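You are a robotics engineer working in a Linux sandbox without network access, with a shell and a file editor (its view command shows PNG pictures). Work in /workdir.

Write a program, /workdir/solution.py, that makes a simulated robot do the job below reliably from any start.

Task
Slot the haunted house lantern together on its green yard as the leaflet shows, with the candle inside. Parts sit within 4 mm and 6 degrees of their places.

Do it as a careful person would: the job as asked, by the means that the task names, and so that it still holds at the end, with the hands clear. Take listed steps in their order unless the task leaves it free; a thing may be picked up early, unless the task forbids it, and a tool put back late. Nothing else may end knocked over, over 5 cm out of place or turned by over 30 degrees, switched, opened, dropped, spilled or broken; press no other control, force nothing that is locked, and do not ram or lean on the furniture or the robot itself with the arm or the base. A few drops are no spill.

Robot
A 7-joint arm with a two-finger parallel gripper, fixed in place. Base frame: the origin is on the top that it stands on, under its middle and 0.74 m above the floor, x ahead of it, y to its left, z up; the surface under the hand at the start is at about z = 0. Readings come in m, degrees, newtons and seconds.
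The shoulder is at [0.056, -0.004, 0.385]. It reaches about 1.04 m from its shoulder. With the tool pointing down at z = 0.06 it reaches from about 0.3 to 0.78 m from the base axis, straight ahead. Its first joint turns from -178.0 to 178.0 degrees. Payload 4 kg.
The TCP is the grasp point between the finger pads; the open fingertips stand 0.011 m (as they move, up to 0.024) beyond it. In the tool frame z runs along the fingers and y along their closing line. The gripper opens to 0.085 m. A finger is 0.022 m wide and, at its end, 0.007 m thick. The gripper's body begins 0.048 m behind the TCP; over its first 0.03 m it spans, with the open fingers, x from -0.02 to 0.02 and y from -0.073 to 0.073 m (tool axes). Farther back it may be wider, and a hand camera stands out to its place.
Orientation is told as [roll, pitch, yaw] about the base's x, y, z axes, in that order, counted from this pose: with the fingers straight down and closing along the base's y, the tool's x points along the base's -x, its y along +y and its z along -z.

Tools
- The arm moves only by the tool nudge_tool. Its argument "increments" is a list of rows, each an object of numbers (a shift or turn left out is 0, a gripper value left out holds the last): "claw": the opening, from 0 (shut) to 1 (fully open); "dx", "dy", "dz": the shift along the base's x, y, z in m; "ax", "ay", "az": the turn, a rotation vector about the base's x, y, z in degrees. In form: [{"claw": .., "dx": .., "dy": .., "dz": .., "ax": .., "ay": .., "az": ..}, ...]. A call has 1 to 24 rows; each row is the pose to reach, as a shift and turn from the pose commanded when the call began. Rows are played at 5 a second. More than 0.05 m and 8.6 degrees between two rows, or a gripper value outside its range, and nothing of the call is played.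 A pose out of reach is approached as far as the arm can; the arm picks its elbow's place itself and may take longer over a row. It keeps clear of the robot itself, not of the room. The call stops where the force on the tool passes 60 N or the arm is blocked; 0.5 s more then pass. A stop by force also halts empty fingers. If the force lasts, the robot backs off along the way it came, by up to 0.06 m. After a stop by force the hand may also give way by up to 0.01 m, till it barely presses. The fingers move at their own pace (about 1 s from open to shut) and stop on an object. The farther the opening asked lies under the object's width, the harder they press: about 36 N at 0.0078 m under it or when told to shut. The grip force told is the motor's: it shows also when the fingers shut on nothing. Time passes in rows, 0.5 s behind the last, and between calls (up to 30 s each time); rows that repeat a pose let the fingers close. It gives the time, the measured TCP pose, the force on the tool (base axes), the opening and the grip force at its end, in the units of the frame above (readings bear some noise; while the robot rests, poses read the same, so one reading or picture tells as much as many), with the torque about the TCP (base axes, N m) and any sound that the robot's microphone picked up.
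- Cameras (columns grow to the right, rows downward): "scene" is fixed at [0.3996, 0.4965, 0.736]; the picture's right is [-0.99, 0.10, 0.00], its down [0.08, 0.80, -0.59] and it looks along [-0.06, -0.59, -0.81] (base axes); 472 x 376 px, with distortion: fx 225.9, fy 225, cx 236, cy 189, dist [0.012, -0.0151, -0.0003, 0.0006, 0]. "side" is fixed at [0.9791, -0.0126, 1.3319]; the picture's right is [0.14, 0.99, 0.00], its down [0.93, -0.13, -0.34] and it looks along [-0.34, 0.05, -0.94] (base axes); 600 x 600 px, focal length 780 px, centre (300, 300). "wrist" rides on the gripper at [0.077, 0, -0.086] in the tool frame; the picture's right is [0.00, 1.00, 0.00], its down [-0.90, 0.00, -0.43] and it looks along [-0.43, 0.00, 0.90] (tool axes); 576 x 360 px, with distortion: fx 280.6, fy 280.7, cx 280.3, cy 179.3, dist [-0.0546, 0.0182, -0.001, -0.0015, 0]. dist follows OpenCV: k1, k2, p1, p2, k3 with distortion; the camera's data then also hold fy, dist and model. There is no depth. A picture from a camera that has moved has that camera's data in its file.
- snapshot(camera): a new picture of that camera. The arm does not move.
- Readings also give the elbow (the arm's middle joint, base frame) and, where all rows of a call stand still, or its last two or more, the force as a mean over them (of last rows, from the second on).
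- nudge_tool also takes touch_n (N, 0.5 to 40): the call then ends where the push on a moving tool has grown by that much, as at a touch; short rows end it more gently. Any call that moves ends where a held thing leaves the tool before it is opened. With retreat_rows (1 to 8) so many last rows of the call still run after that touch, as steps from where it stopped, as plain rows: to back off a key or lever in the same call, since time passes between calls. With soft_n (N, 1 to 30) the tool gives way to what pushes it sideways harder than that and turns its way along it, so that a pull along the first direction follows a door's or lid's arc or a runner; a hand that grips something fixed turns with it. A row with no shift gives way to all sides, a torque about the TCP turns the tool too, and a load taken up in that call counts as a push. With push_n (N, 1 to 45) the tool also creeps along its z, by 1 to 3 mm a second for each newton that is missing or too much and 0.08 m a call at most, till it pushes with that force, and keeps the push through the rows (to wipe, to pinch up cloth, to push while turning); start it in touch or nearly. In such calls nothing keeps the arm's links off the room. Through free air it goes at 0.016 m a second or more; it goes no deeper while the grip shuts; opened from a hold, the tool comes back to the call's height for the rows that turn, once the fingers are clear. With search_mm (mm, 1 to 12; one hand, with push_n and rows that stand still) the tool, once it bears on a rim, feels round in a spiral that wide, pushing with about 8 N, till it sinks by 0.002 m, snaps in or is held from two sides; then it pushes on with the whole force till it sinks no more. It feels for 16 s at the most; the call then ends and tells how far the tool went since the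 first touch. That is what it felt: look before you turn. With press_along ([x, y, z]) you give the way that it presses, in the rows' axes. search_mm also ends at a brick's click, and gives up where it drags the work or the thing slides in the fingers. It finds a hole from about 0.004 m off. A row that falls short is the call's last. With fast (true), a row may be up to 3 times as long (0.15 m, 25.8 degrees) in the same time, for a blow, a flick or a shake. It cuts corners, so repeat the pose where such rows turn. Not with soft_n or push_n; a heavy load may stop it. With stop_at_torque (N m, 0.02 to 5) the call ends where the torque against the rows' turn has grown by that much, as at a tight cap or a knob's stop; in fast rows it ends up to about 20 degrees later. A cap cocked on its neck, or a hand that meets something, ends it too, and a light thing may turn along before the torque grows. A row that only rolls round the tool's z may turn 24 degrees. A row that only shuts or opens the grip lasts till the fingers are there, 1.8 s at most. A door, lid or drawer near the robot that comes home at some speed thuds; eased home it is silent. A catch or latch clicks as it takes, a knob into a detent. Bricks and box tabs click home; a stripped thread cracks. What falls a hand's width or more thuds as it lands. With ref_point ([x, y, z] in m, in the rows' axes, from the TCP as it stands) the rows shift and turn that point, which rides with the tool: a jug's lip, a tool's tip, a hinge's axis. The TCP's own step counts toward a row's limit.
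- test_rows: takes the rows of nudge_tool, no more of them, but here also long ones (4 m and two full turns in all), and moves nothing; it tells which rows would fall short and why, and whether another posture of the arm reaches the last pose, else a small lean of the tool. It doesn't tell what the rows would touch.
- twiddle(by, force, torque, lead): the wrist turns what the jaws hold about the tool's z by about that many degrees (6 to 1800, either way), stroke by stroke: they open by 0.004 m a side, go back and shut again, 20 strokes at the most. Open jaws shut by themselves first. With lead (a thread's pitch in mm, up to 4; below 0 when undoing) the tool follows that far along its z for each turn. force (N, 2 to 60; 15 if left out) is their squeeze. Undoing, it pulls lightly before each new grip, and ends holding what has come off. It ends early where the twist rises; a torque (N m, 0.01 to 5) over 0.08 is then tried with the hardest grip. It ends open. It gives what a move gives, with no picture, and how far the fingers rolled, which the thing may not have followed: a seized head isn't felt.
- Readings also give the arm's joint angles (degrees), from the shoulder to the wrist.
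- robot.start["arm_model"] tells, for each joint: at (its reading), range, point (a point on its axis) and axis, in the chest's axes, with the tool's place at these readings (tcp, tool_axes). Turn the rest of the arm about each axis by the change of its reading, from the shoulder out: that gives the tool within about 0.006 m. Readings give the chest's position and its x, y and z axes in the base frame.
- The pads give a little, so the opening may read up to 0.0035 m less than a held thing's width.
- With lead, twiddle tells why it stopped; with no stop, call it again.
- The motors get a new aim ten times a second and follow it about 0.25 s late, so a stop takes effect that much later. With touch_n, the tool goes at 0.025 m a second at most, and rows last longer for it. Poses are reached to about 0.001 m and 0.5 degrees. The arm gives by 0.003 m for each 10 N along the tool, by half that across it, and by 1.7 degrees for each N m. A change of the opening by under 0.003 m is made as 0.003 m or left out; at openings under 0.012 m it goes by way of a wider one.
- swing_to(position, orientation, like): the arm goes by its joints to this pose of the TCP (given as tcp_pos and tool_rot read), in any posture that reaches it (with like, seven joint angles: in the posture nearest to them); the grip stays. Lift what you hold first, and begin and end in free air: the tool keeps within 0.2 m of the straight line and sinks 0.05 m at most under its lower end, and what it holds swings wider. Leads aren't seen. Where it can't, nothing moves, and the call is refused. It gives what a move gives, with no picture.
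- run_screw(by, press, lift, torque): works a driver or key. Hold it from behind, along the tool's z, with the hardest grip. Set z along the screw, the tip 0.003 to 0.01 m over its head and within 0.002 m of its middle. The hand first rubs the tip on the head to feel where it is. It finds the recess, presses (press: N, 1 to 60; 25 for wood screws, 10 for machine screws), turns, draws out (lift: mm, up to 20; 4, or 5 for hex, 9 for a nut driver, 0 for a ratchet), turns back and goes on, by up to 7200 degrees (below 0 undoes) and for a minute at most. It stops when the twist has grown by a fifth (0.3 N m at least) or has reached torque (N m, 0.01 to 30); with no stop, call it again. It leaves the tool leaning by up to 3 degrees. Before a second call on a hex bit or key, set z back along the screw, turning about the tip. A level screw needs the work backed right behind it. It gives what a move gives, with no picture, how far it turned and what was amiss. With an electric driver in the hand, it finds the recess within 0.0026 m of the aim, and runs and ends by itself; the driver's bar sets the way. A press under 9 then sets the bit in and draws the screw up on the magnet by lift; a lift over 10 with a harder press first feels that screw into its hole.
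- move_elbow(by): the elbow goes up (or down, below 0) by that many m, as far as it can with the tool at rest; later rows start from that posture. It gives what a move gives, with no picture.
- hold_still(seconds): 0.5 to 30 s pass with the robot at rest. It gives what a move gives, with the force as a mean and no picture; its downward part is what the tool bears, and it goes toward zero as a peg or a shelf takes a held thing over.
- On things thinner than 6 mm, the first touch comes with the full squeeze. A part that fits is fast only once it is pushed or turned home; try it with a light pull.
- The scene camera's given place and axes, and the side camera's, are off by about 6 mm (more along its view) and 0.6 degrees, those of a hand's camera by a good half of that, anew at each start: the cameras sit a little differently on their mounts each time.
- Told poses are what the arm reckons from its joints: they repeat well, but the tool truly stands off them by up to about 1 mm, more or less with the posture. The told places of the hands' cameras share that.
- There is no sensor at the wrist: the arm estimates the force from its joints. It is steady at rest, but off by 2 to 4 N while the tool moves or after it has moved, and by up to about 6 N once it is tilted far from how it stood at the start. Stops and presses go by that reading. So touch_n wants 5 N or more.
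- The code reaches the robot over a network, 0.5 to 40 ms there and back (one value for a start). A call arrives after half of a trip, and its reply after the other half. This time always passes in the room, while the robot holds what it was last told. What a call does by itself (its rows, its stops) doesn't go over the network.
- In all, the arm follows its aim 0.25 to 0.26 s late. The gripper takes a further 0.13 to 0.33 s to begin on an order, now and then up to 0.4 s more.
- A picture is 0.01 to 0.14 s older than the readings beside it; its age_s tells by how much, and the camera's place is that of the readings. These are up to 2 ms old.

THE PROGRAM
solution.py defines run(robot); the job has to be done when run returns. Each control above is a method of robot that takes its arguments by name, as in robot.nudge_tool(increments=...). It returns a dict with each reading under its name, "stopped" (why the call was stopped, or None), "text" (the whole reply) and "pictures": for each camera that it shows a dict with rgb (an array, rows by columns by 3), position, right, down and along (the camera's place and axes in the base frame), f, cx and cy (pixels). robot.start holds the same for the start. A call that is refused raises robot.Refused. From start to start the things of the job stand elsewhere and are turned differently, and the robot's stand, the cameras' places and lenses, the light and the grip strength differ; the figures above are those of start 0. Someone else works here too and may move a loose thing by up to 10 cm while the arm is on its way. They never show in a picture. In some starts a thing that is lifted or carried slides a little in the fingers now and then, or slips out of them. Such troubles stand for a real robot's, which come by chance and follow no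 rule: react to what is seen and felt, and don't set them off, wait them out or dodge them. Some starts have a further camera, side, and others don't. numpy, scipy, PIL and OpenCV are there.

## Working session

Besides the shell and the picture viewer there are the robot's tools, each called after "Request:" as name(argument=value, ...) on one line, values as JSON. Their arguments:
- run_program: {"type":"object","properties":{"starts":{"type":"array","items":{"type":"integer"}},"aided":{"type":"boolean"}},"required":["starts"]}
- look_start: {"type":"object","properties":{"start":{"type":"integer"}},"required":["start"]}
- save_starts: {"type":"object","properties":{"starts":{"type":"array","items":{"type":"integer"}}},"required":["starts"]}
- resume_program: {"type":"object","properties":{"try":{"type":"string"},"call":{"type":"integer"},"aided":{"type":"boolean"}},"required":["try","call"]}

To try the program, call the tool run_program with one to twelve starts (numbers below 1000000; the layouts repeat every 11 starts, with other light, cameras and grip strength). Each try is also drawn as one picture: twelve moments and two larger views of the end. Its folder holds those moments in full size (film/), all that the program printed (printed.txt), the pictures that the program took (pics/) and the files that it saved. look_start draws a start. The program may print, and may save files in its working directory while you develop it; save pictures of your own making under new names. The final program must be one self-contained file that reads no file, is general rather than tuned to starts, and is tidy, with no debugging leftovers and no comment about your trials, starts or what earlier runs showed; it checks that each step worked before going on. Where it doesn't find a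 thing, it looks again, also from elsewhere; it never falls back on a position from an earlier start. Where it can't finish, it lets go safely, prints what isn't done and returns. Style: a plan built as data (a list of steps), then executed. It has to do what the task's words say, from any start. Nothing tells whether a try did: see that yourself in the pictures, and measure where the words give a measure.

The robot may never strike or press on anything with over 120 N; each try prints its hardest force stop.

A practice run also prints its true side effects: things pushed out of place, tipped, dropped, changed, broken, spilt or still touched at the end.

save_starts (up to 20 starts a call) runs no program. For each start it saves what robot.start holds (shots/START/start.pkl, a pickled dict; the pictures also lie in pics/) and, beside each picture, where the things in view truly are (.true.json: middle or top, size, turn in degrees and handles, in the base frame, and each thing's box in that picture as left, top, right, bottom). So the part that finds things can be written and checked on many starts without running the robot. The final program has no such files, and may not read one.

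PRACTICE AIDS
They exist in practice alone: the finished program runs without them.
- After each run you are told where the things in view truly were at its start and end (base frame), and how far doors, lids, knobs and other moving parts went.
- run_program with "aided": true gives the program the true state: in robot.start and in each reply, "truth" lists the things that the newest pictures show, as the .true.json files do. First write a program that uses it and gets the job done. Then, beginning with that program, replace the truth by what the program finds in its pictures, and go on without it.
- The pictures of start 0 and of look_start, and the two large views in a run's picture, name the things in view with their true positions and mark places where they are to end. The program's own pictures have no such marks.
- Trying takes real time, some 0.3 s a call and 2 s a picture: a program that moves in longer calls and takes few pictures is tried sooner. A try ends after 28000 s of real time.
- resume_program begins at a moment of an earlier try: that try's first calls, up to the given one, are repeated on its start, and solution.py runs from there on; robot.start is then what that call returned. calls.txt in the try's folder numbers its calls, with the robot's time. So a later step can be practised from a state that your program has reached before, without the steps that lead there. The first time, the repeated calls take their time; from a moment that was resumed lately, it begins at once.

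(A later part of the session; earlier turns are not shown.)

View /workdir/v/s.png

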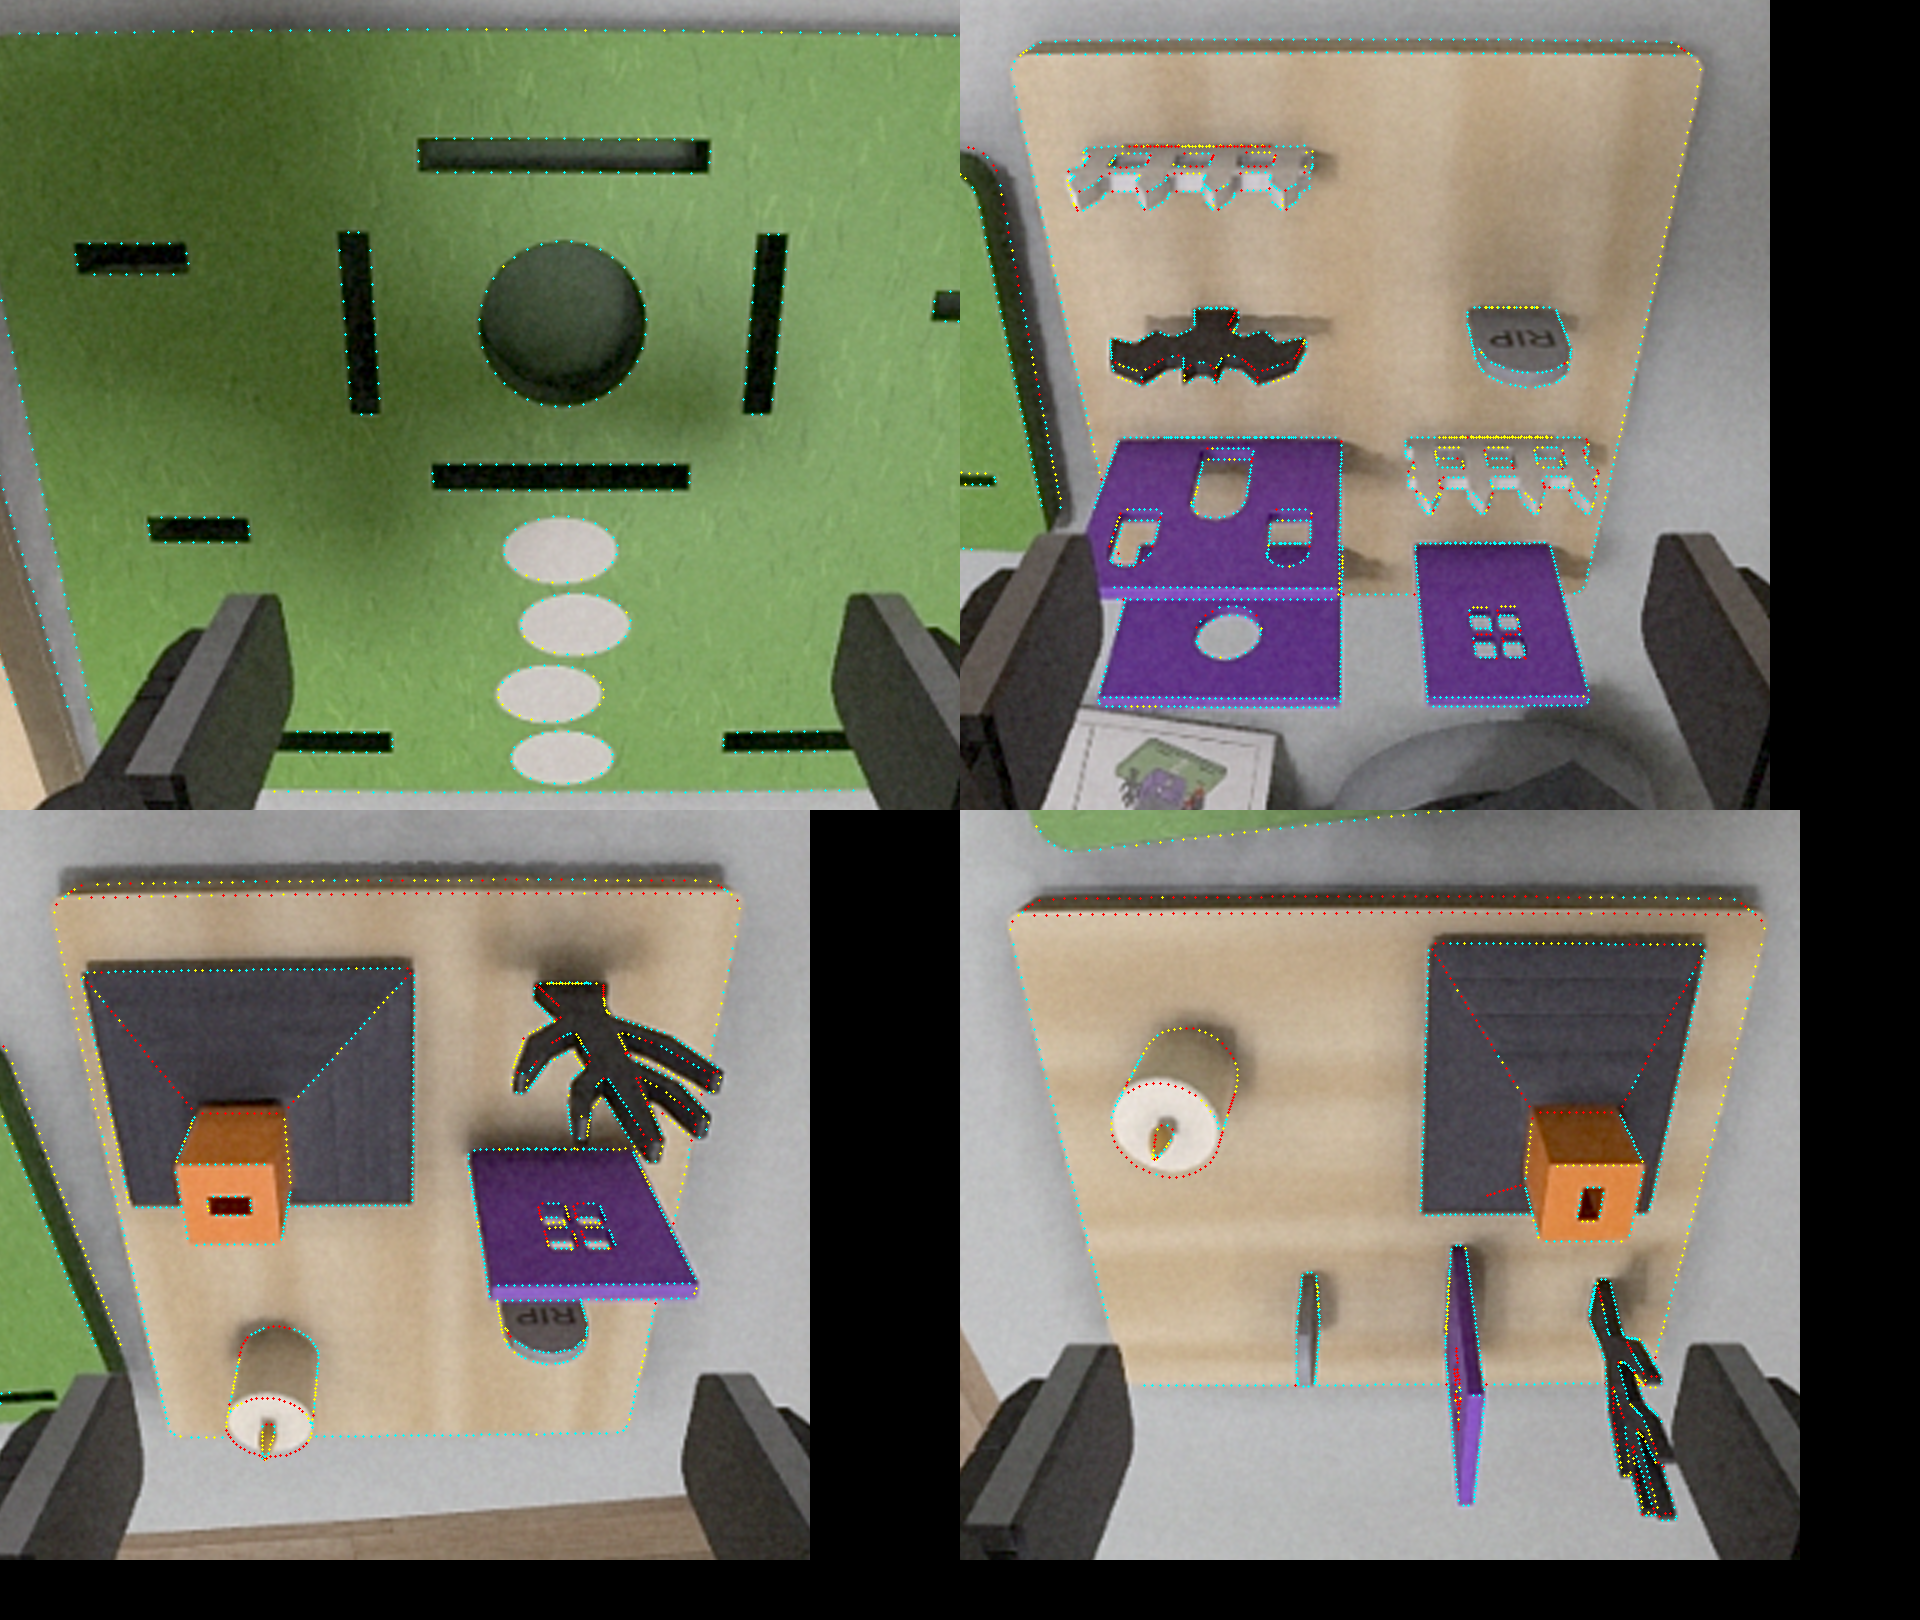

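```bash
cd /workdir; ls -la . src dev runs; cat src/p1_shapes.py src/p2_kit.py
```

```text
.:
total 48
drwxr-xr-x  9 agent agent 4096 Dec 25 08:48 .
drwxr-xr-x 22 root  root  4096 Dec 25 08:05 ..
drwxr-xr-x  2 agent agent 4096 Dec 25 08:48 dev
drwxr-xr-x  2 agent agent 4096 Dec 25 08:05 pics
drwxr-xr-x  6 agent agent 4096 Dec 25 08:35 runs
drwxr-xr-x 22 agent agent 4096 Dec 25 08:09 shots
-rw-r--r--  1 agent agent 9248 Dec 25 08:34 solution.py
drwxr-xr-x  2 agent agent 4096 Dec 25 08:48 src
drwxr-xr-x  3 agent agent 4096 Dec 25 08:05 start0
drwxr-xr-x  2 agent agent 4096 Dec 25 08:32 v

dev:
total 72
drwxr-xr-x 2 agent agent 4096 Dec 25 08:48 .
drwxr-xr-x 9 agent agent 4096 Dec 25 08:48 ..
-rw-r--r-- 1 agent agent 4714 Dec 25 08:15 base.py
-rw-r--r-- 1 agent agent  737 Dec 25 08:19 cal1.py
-rw-r--r-- 1 agent agent 4830 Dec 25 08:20 cal2.py
-rw-r--r-- 1 agent agent 3031 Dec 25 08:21 ex2.py
-rw-r--r-- 1 agent agent 3054 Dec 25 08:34 ex3.py
-rw-r--r-- 1 agent agent  856 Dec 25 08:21 lay.py
-rw-r--r-- 1 agent agent 1480 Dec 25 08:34 lay2.py
-rw-r--r-- 1 agent agent 1502 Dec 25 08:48 lib.py
-rw-r--r-- 1 agent agent  419 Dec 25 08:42 o2.py
-rw-r--r-- 1 agent agent 1300 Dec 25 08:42 outl.py
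-rw-r--r-- 1 agent agent  764 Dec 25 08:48 s1.pkl
-rw-r--r-- 1 agent agent  660 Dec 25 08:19 sheet.py
-rw-r--r-- 1 agent agent 1482 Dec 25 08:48 t1.py
-rw-r--r-- 1 agent agent 1619 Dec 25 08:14 tools.py

runs:
total 24
drwxr-xr-x 6 agent agent 4096 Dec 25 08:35 .
drwxr-xr-x 9 agent agent 4096 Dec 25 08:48 ..
drwxr-xr-x 4 agent agent 4096 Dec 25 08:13 002_start1
drwxr-xr-x 4 agent agent 4096 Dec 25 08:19 003_start1
drwxr-xr-x 4 agent agent 4096 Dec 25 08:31 004_start1
drwxr-xr-x 4 agent agent 4096 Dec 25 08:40 005_start1

src:
total 40
drwxr-xr-x 2 agent agent  4096 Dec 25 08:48 .
drwxr-xr-x 9 agent agent  4096 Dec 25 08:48 ..
-rw-r--r-- 1 agent agent  9848 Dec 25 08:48 p1_shapes.py
-rw-r--r-- 1 agent agent  5549 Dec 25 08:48 p2_kit.py
-rw-r--r-- 1 agent agent 10705 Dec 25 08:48 p3_vision.py
"""Slots the haunted house lantern together on its yard, in the order of the leaflet.

All lengths are in millimetres and all angles in degrees; poses are 4 x 4 matrices.
Things are found by fitting the kit's shapes to the edges in the hand camera's pictures.
"""
import functools
import itertools
from collections import namedtuple

import cv2
import numpy as np
from scipy.spatial.transform import Rotation


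# ---------------------------------------------------------------- poses

def at(x=0.0, y=0.0, z=0.0, yaw=0.0):
    pose = turned(0, 0, yaw)
    pose[:3, 3] = x, y, z
    return pose


def turned(ax=0.0, ay=0.0, az=0.0):
    pose = np.eye(4)
    pose[:3, :3] = Rotation.from_rotvec([ax, ay, az], degrees=True).as_matrix()
    return pose


def twisted(twist):
    """The pose for a shift (first three numbers) and a rotation vector (last three)."""
    return at(*twist[:3]) @ turned(*twist[3:])


def twist_of(pose):
    return np.r_[pose[:3, 3], Rotation.from_matrix(pose[:3, :3]).as_rotvec(degrees=True)]


def carry(pose, points):
    return np.asarray(points, float) @ pose[:3, :3].T + pose[:3, 3]


def heading(pose):
    """The turn about the vertical, read off the y axis."""
    return np.degrees(np.arctan2(-pose[0, 1], pose[1, 1]))


def wrapped(angle, period=360.0):
    return (angle + period / 2) % period - period / 2


def unit(vectors):
    return vectors / np.maximum(np.linalg.norm(vectors, axis=-1, keepdims=True), 1e-9)


def norm(vector):
    return float(np.linalg.norm(vector))


inv = np.linalg.inv
DOWN = turned(0, 180, 0)


# ---------------------------------------------------------------- shapes

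def rectangle(x, y, width, height):
    return np.array([(-1, -1), (1, -1), (1, 1), (-1, 1)]) * (width / 2, height / 2) + (x, y)


def arc(x, y, rx, ry, first=0, last=345, count=24):
    angles = np.radians(np.linspace(first, last, count))
    return np.c_[x + rx * np.cos(angles), y + ry * np.sin(angles)]


def rounded(width, height, radius):
    corners = rectangle(0, 0, width - 2 * radius, height - 2 * radius)
    return np.vstack([arc(x, y, radius, radius, 180 + 90 * i, 270 + 90 * i, 4) for i, (x, y) in enumerate(corners)])


def arch(x, half, foot, spring):
    return np.vstack([[(x - half, foot), (x + half, foot)], arc(x, spring, half, half, 0, 180, 7)])


def mirrored(half):
    """A whole outline from its right half, given from the bottom to the top."""
    return np.array(half + [(-x, z) for x, z in half[::-1] if x], float)


class Solid:
    """An outline with holes, drawn out from low to high along one axis and shrinking to taper at the top."""
    GRAIN, RIM = 0.25, 30.0

    def __init__(self, colour, outline, low, high, holes=(), marks=(), axis="z", taper=(1, 1)):
        self.colour, self.low, self.high, self.taper = colour, low, high, np.array(taper, float)
        self.loops = [np.array(outline, float)] + [np.array(hole, float)[::-1] for hole in holes]
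        self.marks = [np.array(mark, float) for mark in marks]
        self.frame = {"z": np.eye(4), "y": turned(90, 0, 0), "x": turned(0, 0, 90) @ turned(90, 0, 0)}[axis]
        self.corner = self.loops[0].min(0) - self.RIM
        ends = carry(self.frame, [np.r_[self.loops[0].min(0), low], np.r_[self.loops[0].max(0), high]])
        self.box = np.array([ends.min(0), ends.max(0)])

    def field(self):
        width, height = ((self.loops[0].max(0) + self.RIM - self.corner) / self.GRAIN).astype(int) + 1
        mask = np.zeros((height, width), np.uint8)
        cv2.fillPoly(mask, [np.round((loop - self.corner) / self.GRAIN).astype(np.int32) for loop in self.loops], 1)
        outside, inside = (cv2.distanceTransform(m, cv2.DIST_L2, 5) for m in (1 - mask, mask))
        return (outside - np.maximum(inside - 1, 0)) * self.GRAIN

    def scale(self, level):
        share = np.clip((np.asarray(level) - self.low) / (self.high - self.low), 0, 1)
        return 1 + share[..., None] * (self.taper - 1)

    def distance(self, points):
        """How far the points are from the solid, roughly; below zero inside it."""
        local = points @ self.frame[:3, :3]
        scale = self.scale(local[..., 2])
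        cell = (local[..., :2] / scale - self.corner) / self.GRAIN
        near = np.clip(np.round(cell), 0, np.array(self.field.shape[::-1]) - 1).astype(int)
        beyond = np.maximum(np.linalg.norm(cell - near, axis=-1) - 1, 0) * self.GRAIN
        across = (self.field[near[..., 1], near[..., 0]] + beyond) * scale.min(-1) * (1 if self.taper[0] == 1 else 0.7)
        along = np.maximum(self.low - local[..., 2], local[..., 2] - self.high)
        return np.where((across > 0) & (along > 0), np.hypot(across, along), np.maximum(across, along))

    def lifted(self, loop, level):
        return np.c_[loop * self.scale(level), np.full(len(loop), level)]

    def edges(self, spacing):
        """Rows of point, direction and the normals of the two faces that meet there."""
        up, lines = np.array([0.0, 0.0, 1.0]), []
        for loop in self.loops:
            foot, head = self.lifted(loop, self.low), self.lifted(loop, self.high)
            sides = unit(np.cross(np.roll(foot, -1, 0) - foot, head - foot))
            for i in range(len(loop)):
                after = (i + 1) % len(loop)
                lines += [(foot[i], foot[after], sides[i], -up), (head[i], head[after], sides[i], up)]
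                if np.cross(sides[i - 1], sides[i])[2] > 0:
                    lines.append((foot[i], head[i], sides[i - 1], sides[i]))
        for mark in self.marks:
            ring = np.c_[mark, np.full(len(mark), self.high)]
            lines += [(a, b, up, up) for a, b in zip(ring, np.roll(ring, -1, 0))]
        rows = []
        for a, b, one, other in lines:
            count = max(int(round(norm(b - a) / spacing)), 2 if norm(b - a) > 5.5 else 1)
            rows += [(a + (b - a) * (i + 1) / (count + 1), unit(b - a), one, other) for i in range(count)]
        return np.array(rows) @ self.frame[:3, :3].T

    def skin(self, spacing):
        """Points all over the surface."""
        low, high = self.loops[0].min(0), self.loops[0].max(0)
        grid = np.array(list(itertools.product(*(np.arange(a + min(spacing, b - a) / 2, b, spacing)
                                                 for a, b in zip(low, high)))))
        cell = np.round((grid - self.corner) / self.GRAIN).astype(int)
        grid = grid[self.field[cell[:, 1], cell[:, 0]] < 0]
        rim = np.vstack([np.linspace(a, b, int(norm(b - a) / spacing) + 1, endpoint=False)
                         for a, b in zip(self.loops[0], np.roll(self.loops[0], -1, 0))])
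        levels = np.linspace(self.low, self.high, int((self.high - self.low) / spacing) + 2)
        points = [self.lifted(grid, self.low), self.lifted(grid, self.high)] + [self.lifted(rim, z) for z in levels]
        return carry(self.frame, np.vstack(points))


class Shape:
    """A rigid thing made of solids."""

    def __init__(self, solids, spacing=2.5):
        self.solids, self.spacing = solids, spacing
        boxes = np.vstack([solid.box for solid in solids])
        self.box = np.array([boxes.min(0), boxes.max(0)])

    def edges(self):
        return np.vstack([solid.edges(self.spacing) for solid in self.solids])

    def skin(self):
        return np.vstack([solid.skin(7.0) for solid in self.solids])

    def distance(self, points):
        return np.min([solid.distance(points) for solid in self.solids], 0)

    def hides(self, eye, points, margin=-0.4):
        """Which of the points the shape hides from the eye, both given in the shape's frame."""
        hidden, rays = np.zeros(len(points), bool), points - eye
        rays = np.where(np.abs(rays) < 1e-6, 1e-6, rays)
        for solid in self.solids:
            ends = (solid.box[:, None] + np.array([-margin, margin])[:, None, None] - eye) / rays
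            enter, leave = np.maximum(ends.min(0).max(1), 0), np.minimum(ends.max(0).min(1), 1)
            hit = np.flatnonzero((enter < leave) & ~hidden)
            if len(hit):
                shares = np.linspace(enter[hit], leave[hit], 18)[1:-1]
                hidden[hit] = (solid.distance(eye + shares[..., None] * rays[hit]) < margin).any(0)
        return hidden


def block(colour, xs, ys, zs):
    return Solid(colour, rectangle(np.mean(xs), np.mean(ys), xs[1] - xs[0], ys[1] - ys[0]), *zs)


def fingertip(opening):
    """How far the fingertips stand beyond the TCP."""
    return float(np.sqrt(57 ** 2 - (opening / 2 - 5.5) ** 2)) - 33


@functools.cache
def hand_shape(opening):
    """The gripper in the tool frame, for a whole number of millimetres between the pads."""
    half, tip, share = opening / 2, fingertip(opening), opening / 85
    linkage = [(half + 1, tip - 40), (7, -56), (7, -96), (42, -96), (62 + 9 * share, -76 - 17 * share),
               (62 + 9 * share, -64 - 16 * share), (half + 31, tip - 43), (half + 15, tip - 36)]
    solids = [block("black", (-20, 20), (-30, 30), (-105, -49)),
              Solid("black", arc(0, 0, 38, 38, 0, 330, 12), -170, -104),
              Solid("white", arc(0, 0, 46, 46, 0, 330, 12), -260, -170),
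              block("black", (-55, -30), (-17, 17), (-121, -85))]
    for side in (1, -1):
        solids += [block("black", (-11, 11), sorted((side * half, side * (half + 7))), (tip - 38, tip)),
                   block("black", (-9, 9), sorted((side * (half + 7), side * (half + 14))), (tip - 40, tip - 5)),
                   Solid("black", [(side * y, z) for y, z in linkage[::side]], -17, 17, axis="x")]
    return Shape(solids)


CAMERA_HOUSING = Shape([block("black", (63, 99), (-22, 22), (-117, -82)),
                        block("black", (37, 63), (-6, 6), (-127, -105)),
                        block("white", (37, 83), (-45, 45), (-168, -137))])


# ---------------------------------------------------------------- the kit

THICK, TAB, PLAY = 6.0, 15.0, 0.7

# shape: in a frame whose origin lies on the face that the part rests on when it is seated
# sink: how far it reaches below that face; grip: the height at which the pads take it; width: between the pads
Kind = namedtuple("Kind", "shape sink grip width flat")


def plate(colour, outline, tab, grip, holes=()):
    solids = [Solid(colour, outline, -THICK / 2, THICK / 2, holes, axis="y"),
              Solid("wood", mirrored([(tab / 2 - 1.2, -TAB), (tab / 2, 1.2 - TAB), (tab / 2, 0)]),
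                    -THICK / 2, THICK / 2, axis="y")]
    return Kind(Shape(solids), TAB, grip, THICK, True)


def slot(x, y, tab, yaw=0):
    return rectangle(x, y, *(tab + PLAY, THICK + PLAY)[::-1 if yaw else 1])


KINDS = {
    "round-window wall": plate("purple", rectangle(0, 42.5, 96, 85), 60, 75, [arc(0, 52, 14, 14)]),
    "door wall": plate("purple", rectangle(0, 42.5, 96, 85), 60, 75,
                       [arch(0, 11, 7, 39), arch(-29, 8, 45, 67), arch(29, 8, 45, 67)]),
    "narrow wall": plate("purple", rectangle(0, 42.5, 64, 85), 40, 75,
                         [rectangle(x, z, 9.5, 12) for x in (-6.25, 6.25) for z in (45, 60)]),
    "bat": plate("black", mirrored([(8.5, 0), (6, 15), (13, 22), (20, 17), (26, 26), (36, 22), (32, 38), (20, 45),
                                    (13, 35), (7, 34), (5.5, 44), (2.5, 39)]), 12, 30),
    "tree": plate("black", mirrored([(12, 0), (7, 25), (7.5, 32), (22, 48), (29, 74), (25, 76), (16, 55), (6.5, 45),
                                     (5.5, 66), (14.5, 81), (17, 101), (13.5, 102), (9, 86), (4, 77), (2, 113),
                                     (0, 114)]), 18, 85),
    "gravestone": plate("grey", arch(0, 17, 0, 29), 24, 30),
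    "fence": plate("white", mirrored([(39, 0), (39, 7), (36, 7), (36, 20), (39, 20), (39, 26), (36, 26), (36, 34),
                                      (31.5, 43), (27, 34), (27, 26), (15, 26), (15, 34), (10.5, 43), (6, 34),
                                      (6, 26)]), 50, 28, [rectangle(x, 13.5, 12, 13) for x in (-21, 0, 21)]),
    "candle": Kind(Shape([Solid("cream", arc(0, 0, 18, 18, 0, 352.5, 48), -12, 32),
                          Solid("flame", arc(0, 0, 3, 3, 0, 315, 8), 32, 48, taper=(0.3, 0.3))]), 12, 24, 36, False),
    "roof": Kind(Shape([Solid("black", rectangle(0, 0, 82, 64), -8, 0),
                        Solid("black", rectangle(0, 0, 112, 94), 0, 40, taper=(0.25, 0.3)),
                        Solid("orange", rectangle(0, 0, 28, 28), 40, 72, marks=[slot(0, 0, 12)])]), 8, 63, 28, False),
}
CHIMNEY_TOP = 72.0

YARD_TOP, BOARD_TOP, WALL_HEIGHT = 22.0, 20.0, 85.0
YARD_SLOTS = [(0, 71, 60), (0, -1, 60), (-45, 35, 40, 90), (45, 35, 40, 90), (92, 40, 18), (-94, 50, 24),
              (-88, -15, 24), (-70, -78, 50), (70, -78, 50)]
YARD_STONES = [arc(x, y, 14, 9) for x, y in ((0, -20), (4, -41), (-2, -62), (1, -83))]
YARD = Shape([Solid("green", rounded(250, 190, 11), -YARD_TOP, 0,
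                    marks=[slot(*s) for s in YARD_SLOTS] + [arc(0, 35, 18.6, 18.6, 0, 350, 36)] + YARD_STONES)], 4.0)

# How the kit comes: the kind, place and tab of what each board holds.
PACKING = {
    "parts board": [("round-window wall", 54.5, 96.5, 60), ("narrow wall", -60.5, 96.5, 40),
                    ("door wall", 54.5, 32.5, 60), ("fence", -60.5, 32.5, 50), ("bat", 54.5, -31.5, 12),
                    ("gravestone", -60.5, -31.5, 24), ("fence", 54.5, -95.5, 50)],
    "fittings board": [("tree", 59.3, 96.5, 18), ("narrow wall", 59.3, 30.5, 40), ("gravestone", 59.3, -34.5, 24),
                       ("candle", -55.3, -74.5, None), ("roof", -50.7, 60.3, None)],
}
BOARDS = {name: Shape([Solid("wood", rounded(229, 259, 6), -BOARD_TOP, 0,
                             marks=[slot(x, y, tab) for _, x, y, tab in items if tab])], 4.0)
          for name, items in PACKING.items()}

# The leaflet's steps: which kind of part goes onto what, and where.
Step = namedtuple("Step", "number kind onto x y z yaw needs")
PLAN = [
    Step(2, "candle", "yard", 0, 35, 0, 0, ()),
    Step(3, "round-window wall", "yard", 0, 71, 0, 0, ()),
    Step(4, "narrow wall", "yard", -45, 35, 0, 90, ()),
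    Step(4, "narrow wall", "yard", 45, 35, 0, 90, ()),
    Step(5, "door wall", "yard", 0, -1, 0, 0, ()),
    Step(6, "roof", "yard", 0, 35, WALL_HEIGHT, 0, (2, 3, 4, 5)),
    Step(7, "bat", "roof", 0, 0, CHIMNEY_TOP, 0, (6,)),
    Step(8, "tree", "yard", 92, 40, 0, 0, ()),
    Step(9, "gravestone", "yard", -94, 50, 0, 0, ()),
    Step(9, "gravestone", "yard", -88, -15, 0, 0, ()),
    Step(10, "fence", "yard", -70, -78, 0, 0, ()),
    Step(10, "fence", "yard", 70, -78, 0, 0, ()),
]


class Body:
    """A thing in the room. Its place is told relative to what it rides on, if anything."""

    def __init__(self, name, shape, local=None, parent=None):
        self.name, self.shape, self.local, self.parent = name, shape, local, parent

    @property
    def known(self):
        return self.local is not None and (self.parent is None or self.parent.known)

    @property
    def pose(self):
        return self.local if self.parent is None else self.parent.pose @ self.local

    @pose.setter
    def pose(self, pose):
        self.local = pose if self.parent is None else inv(self.parent.pose) @ pose

    def ride(self, parent):
        pose, self.parent = self.pose, parent
        self.pose = pose

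    def rides_on(self, other):
        return self is other or (self.parent is not None and self.parent.rides_on(other))
```

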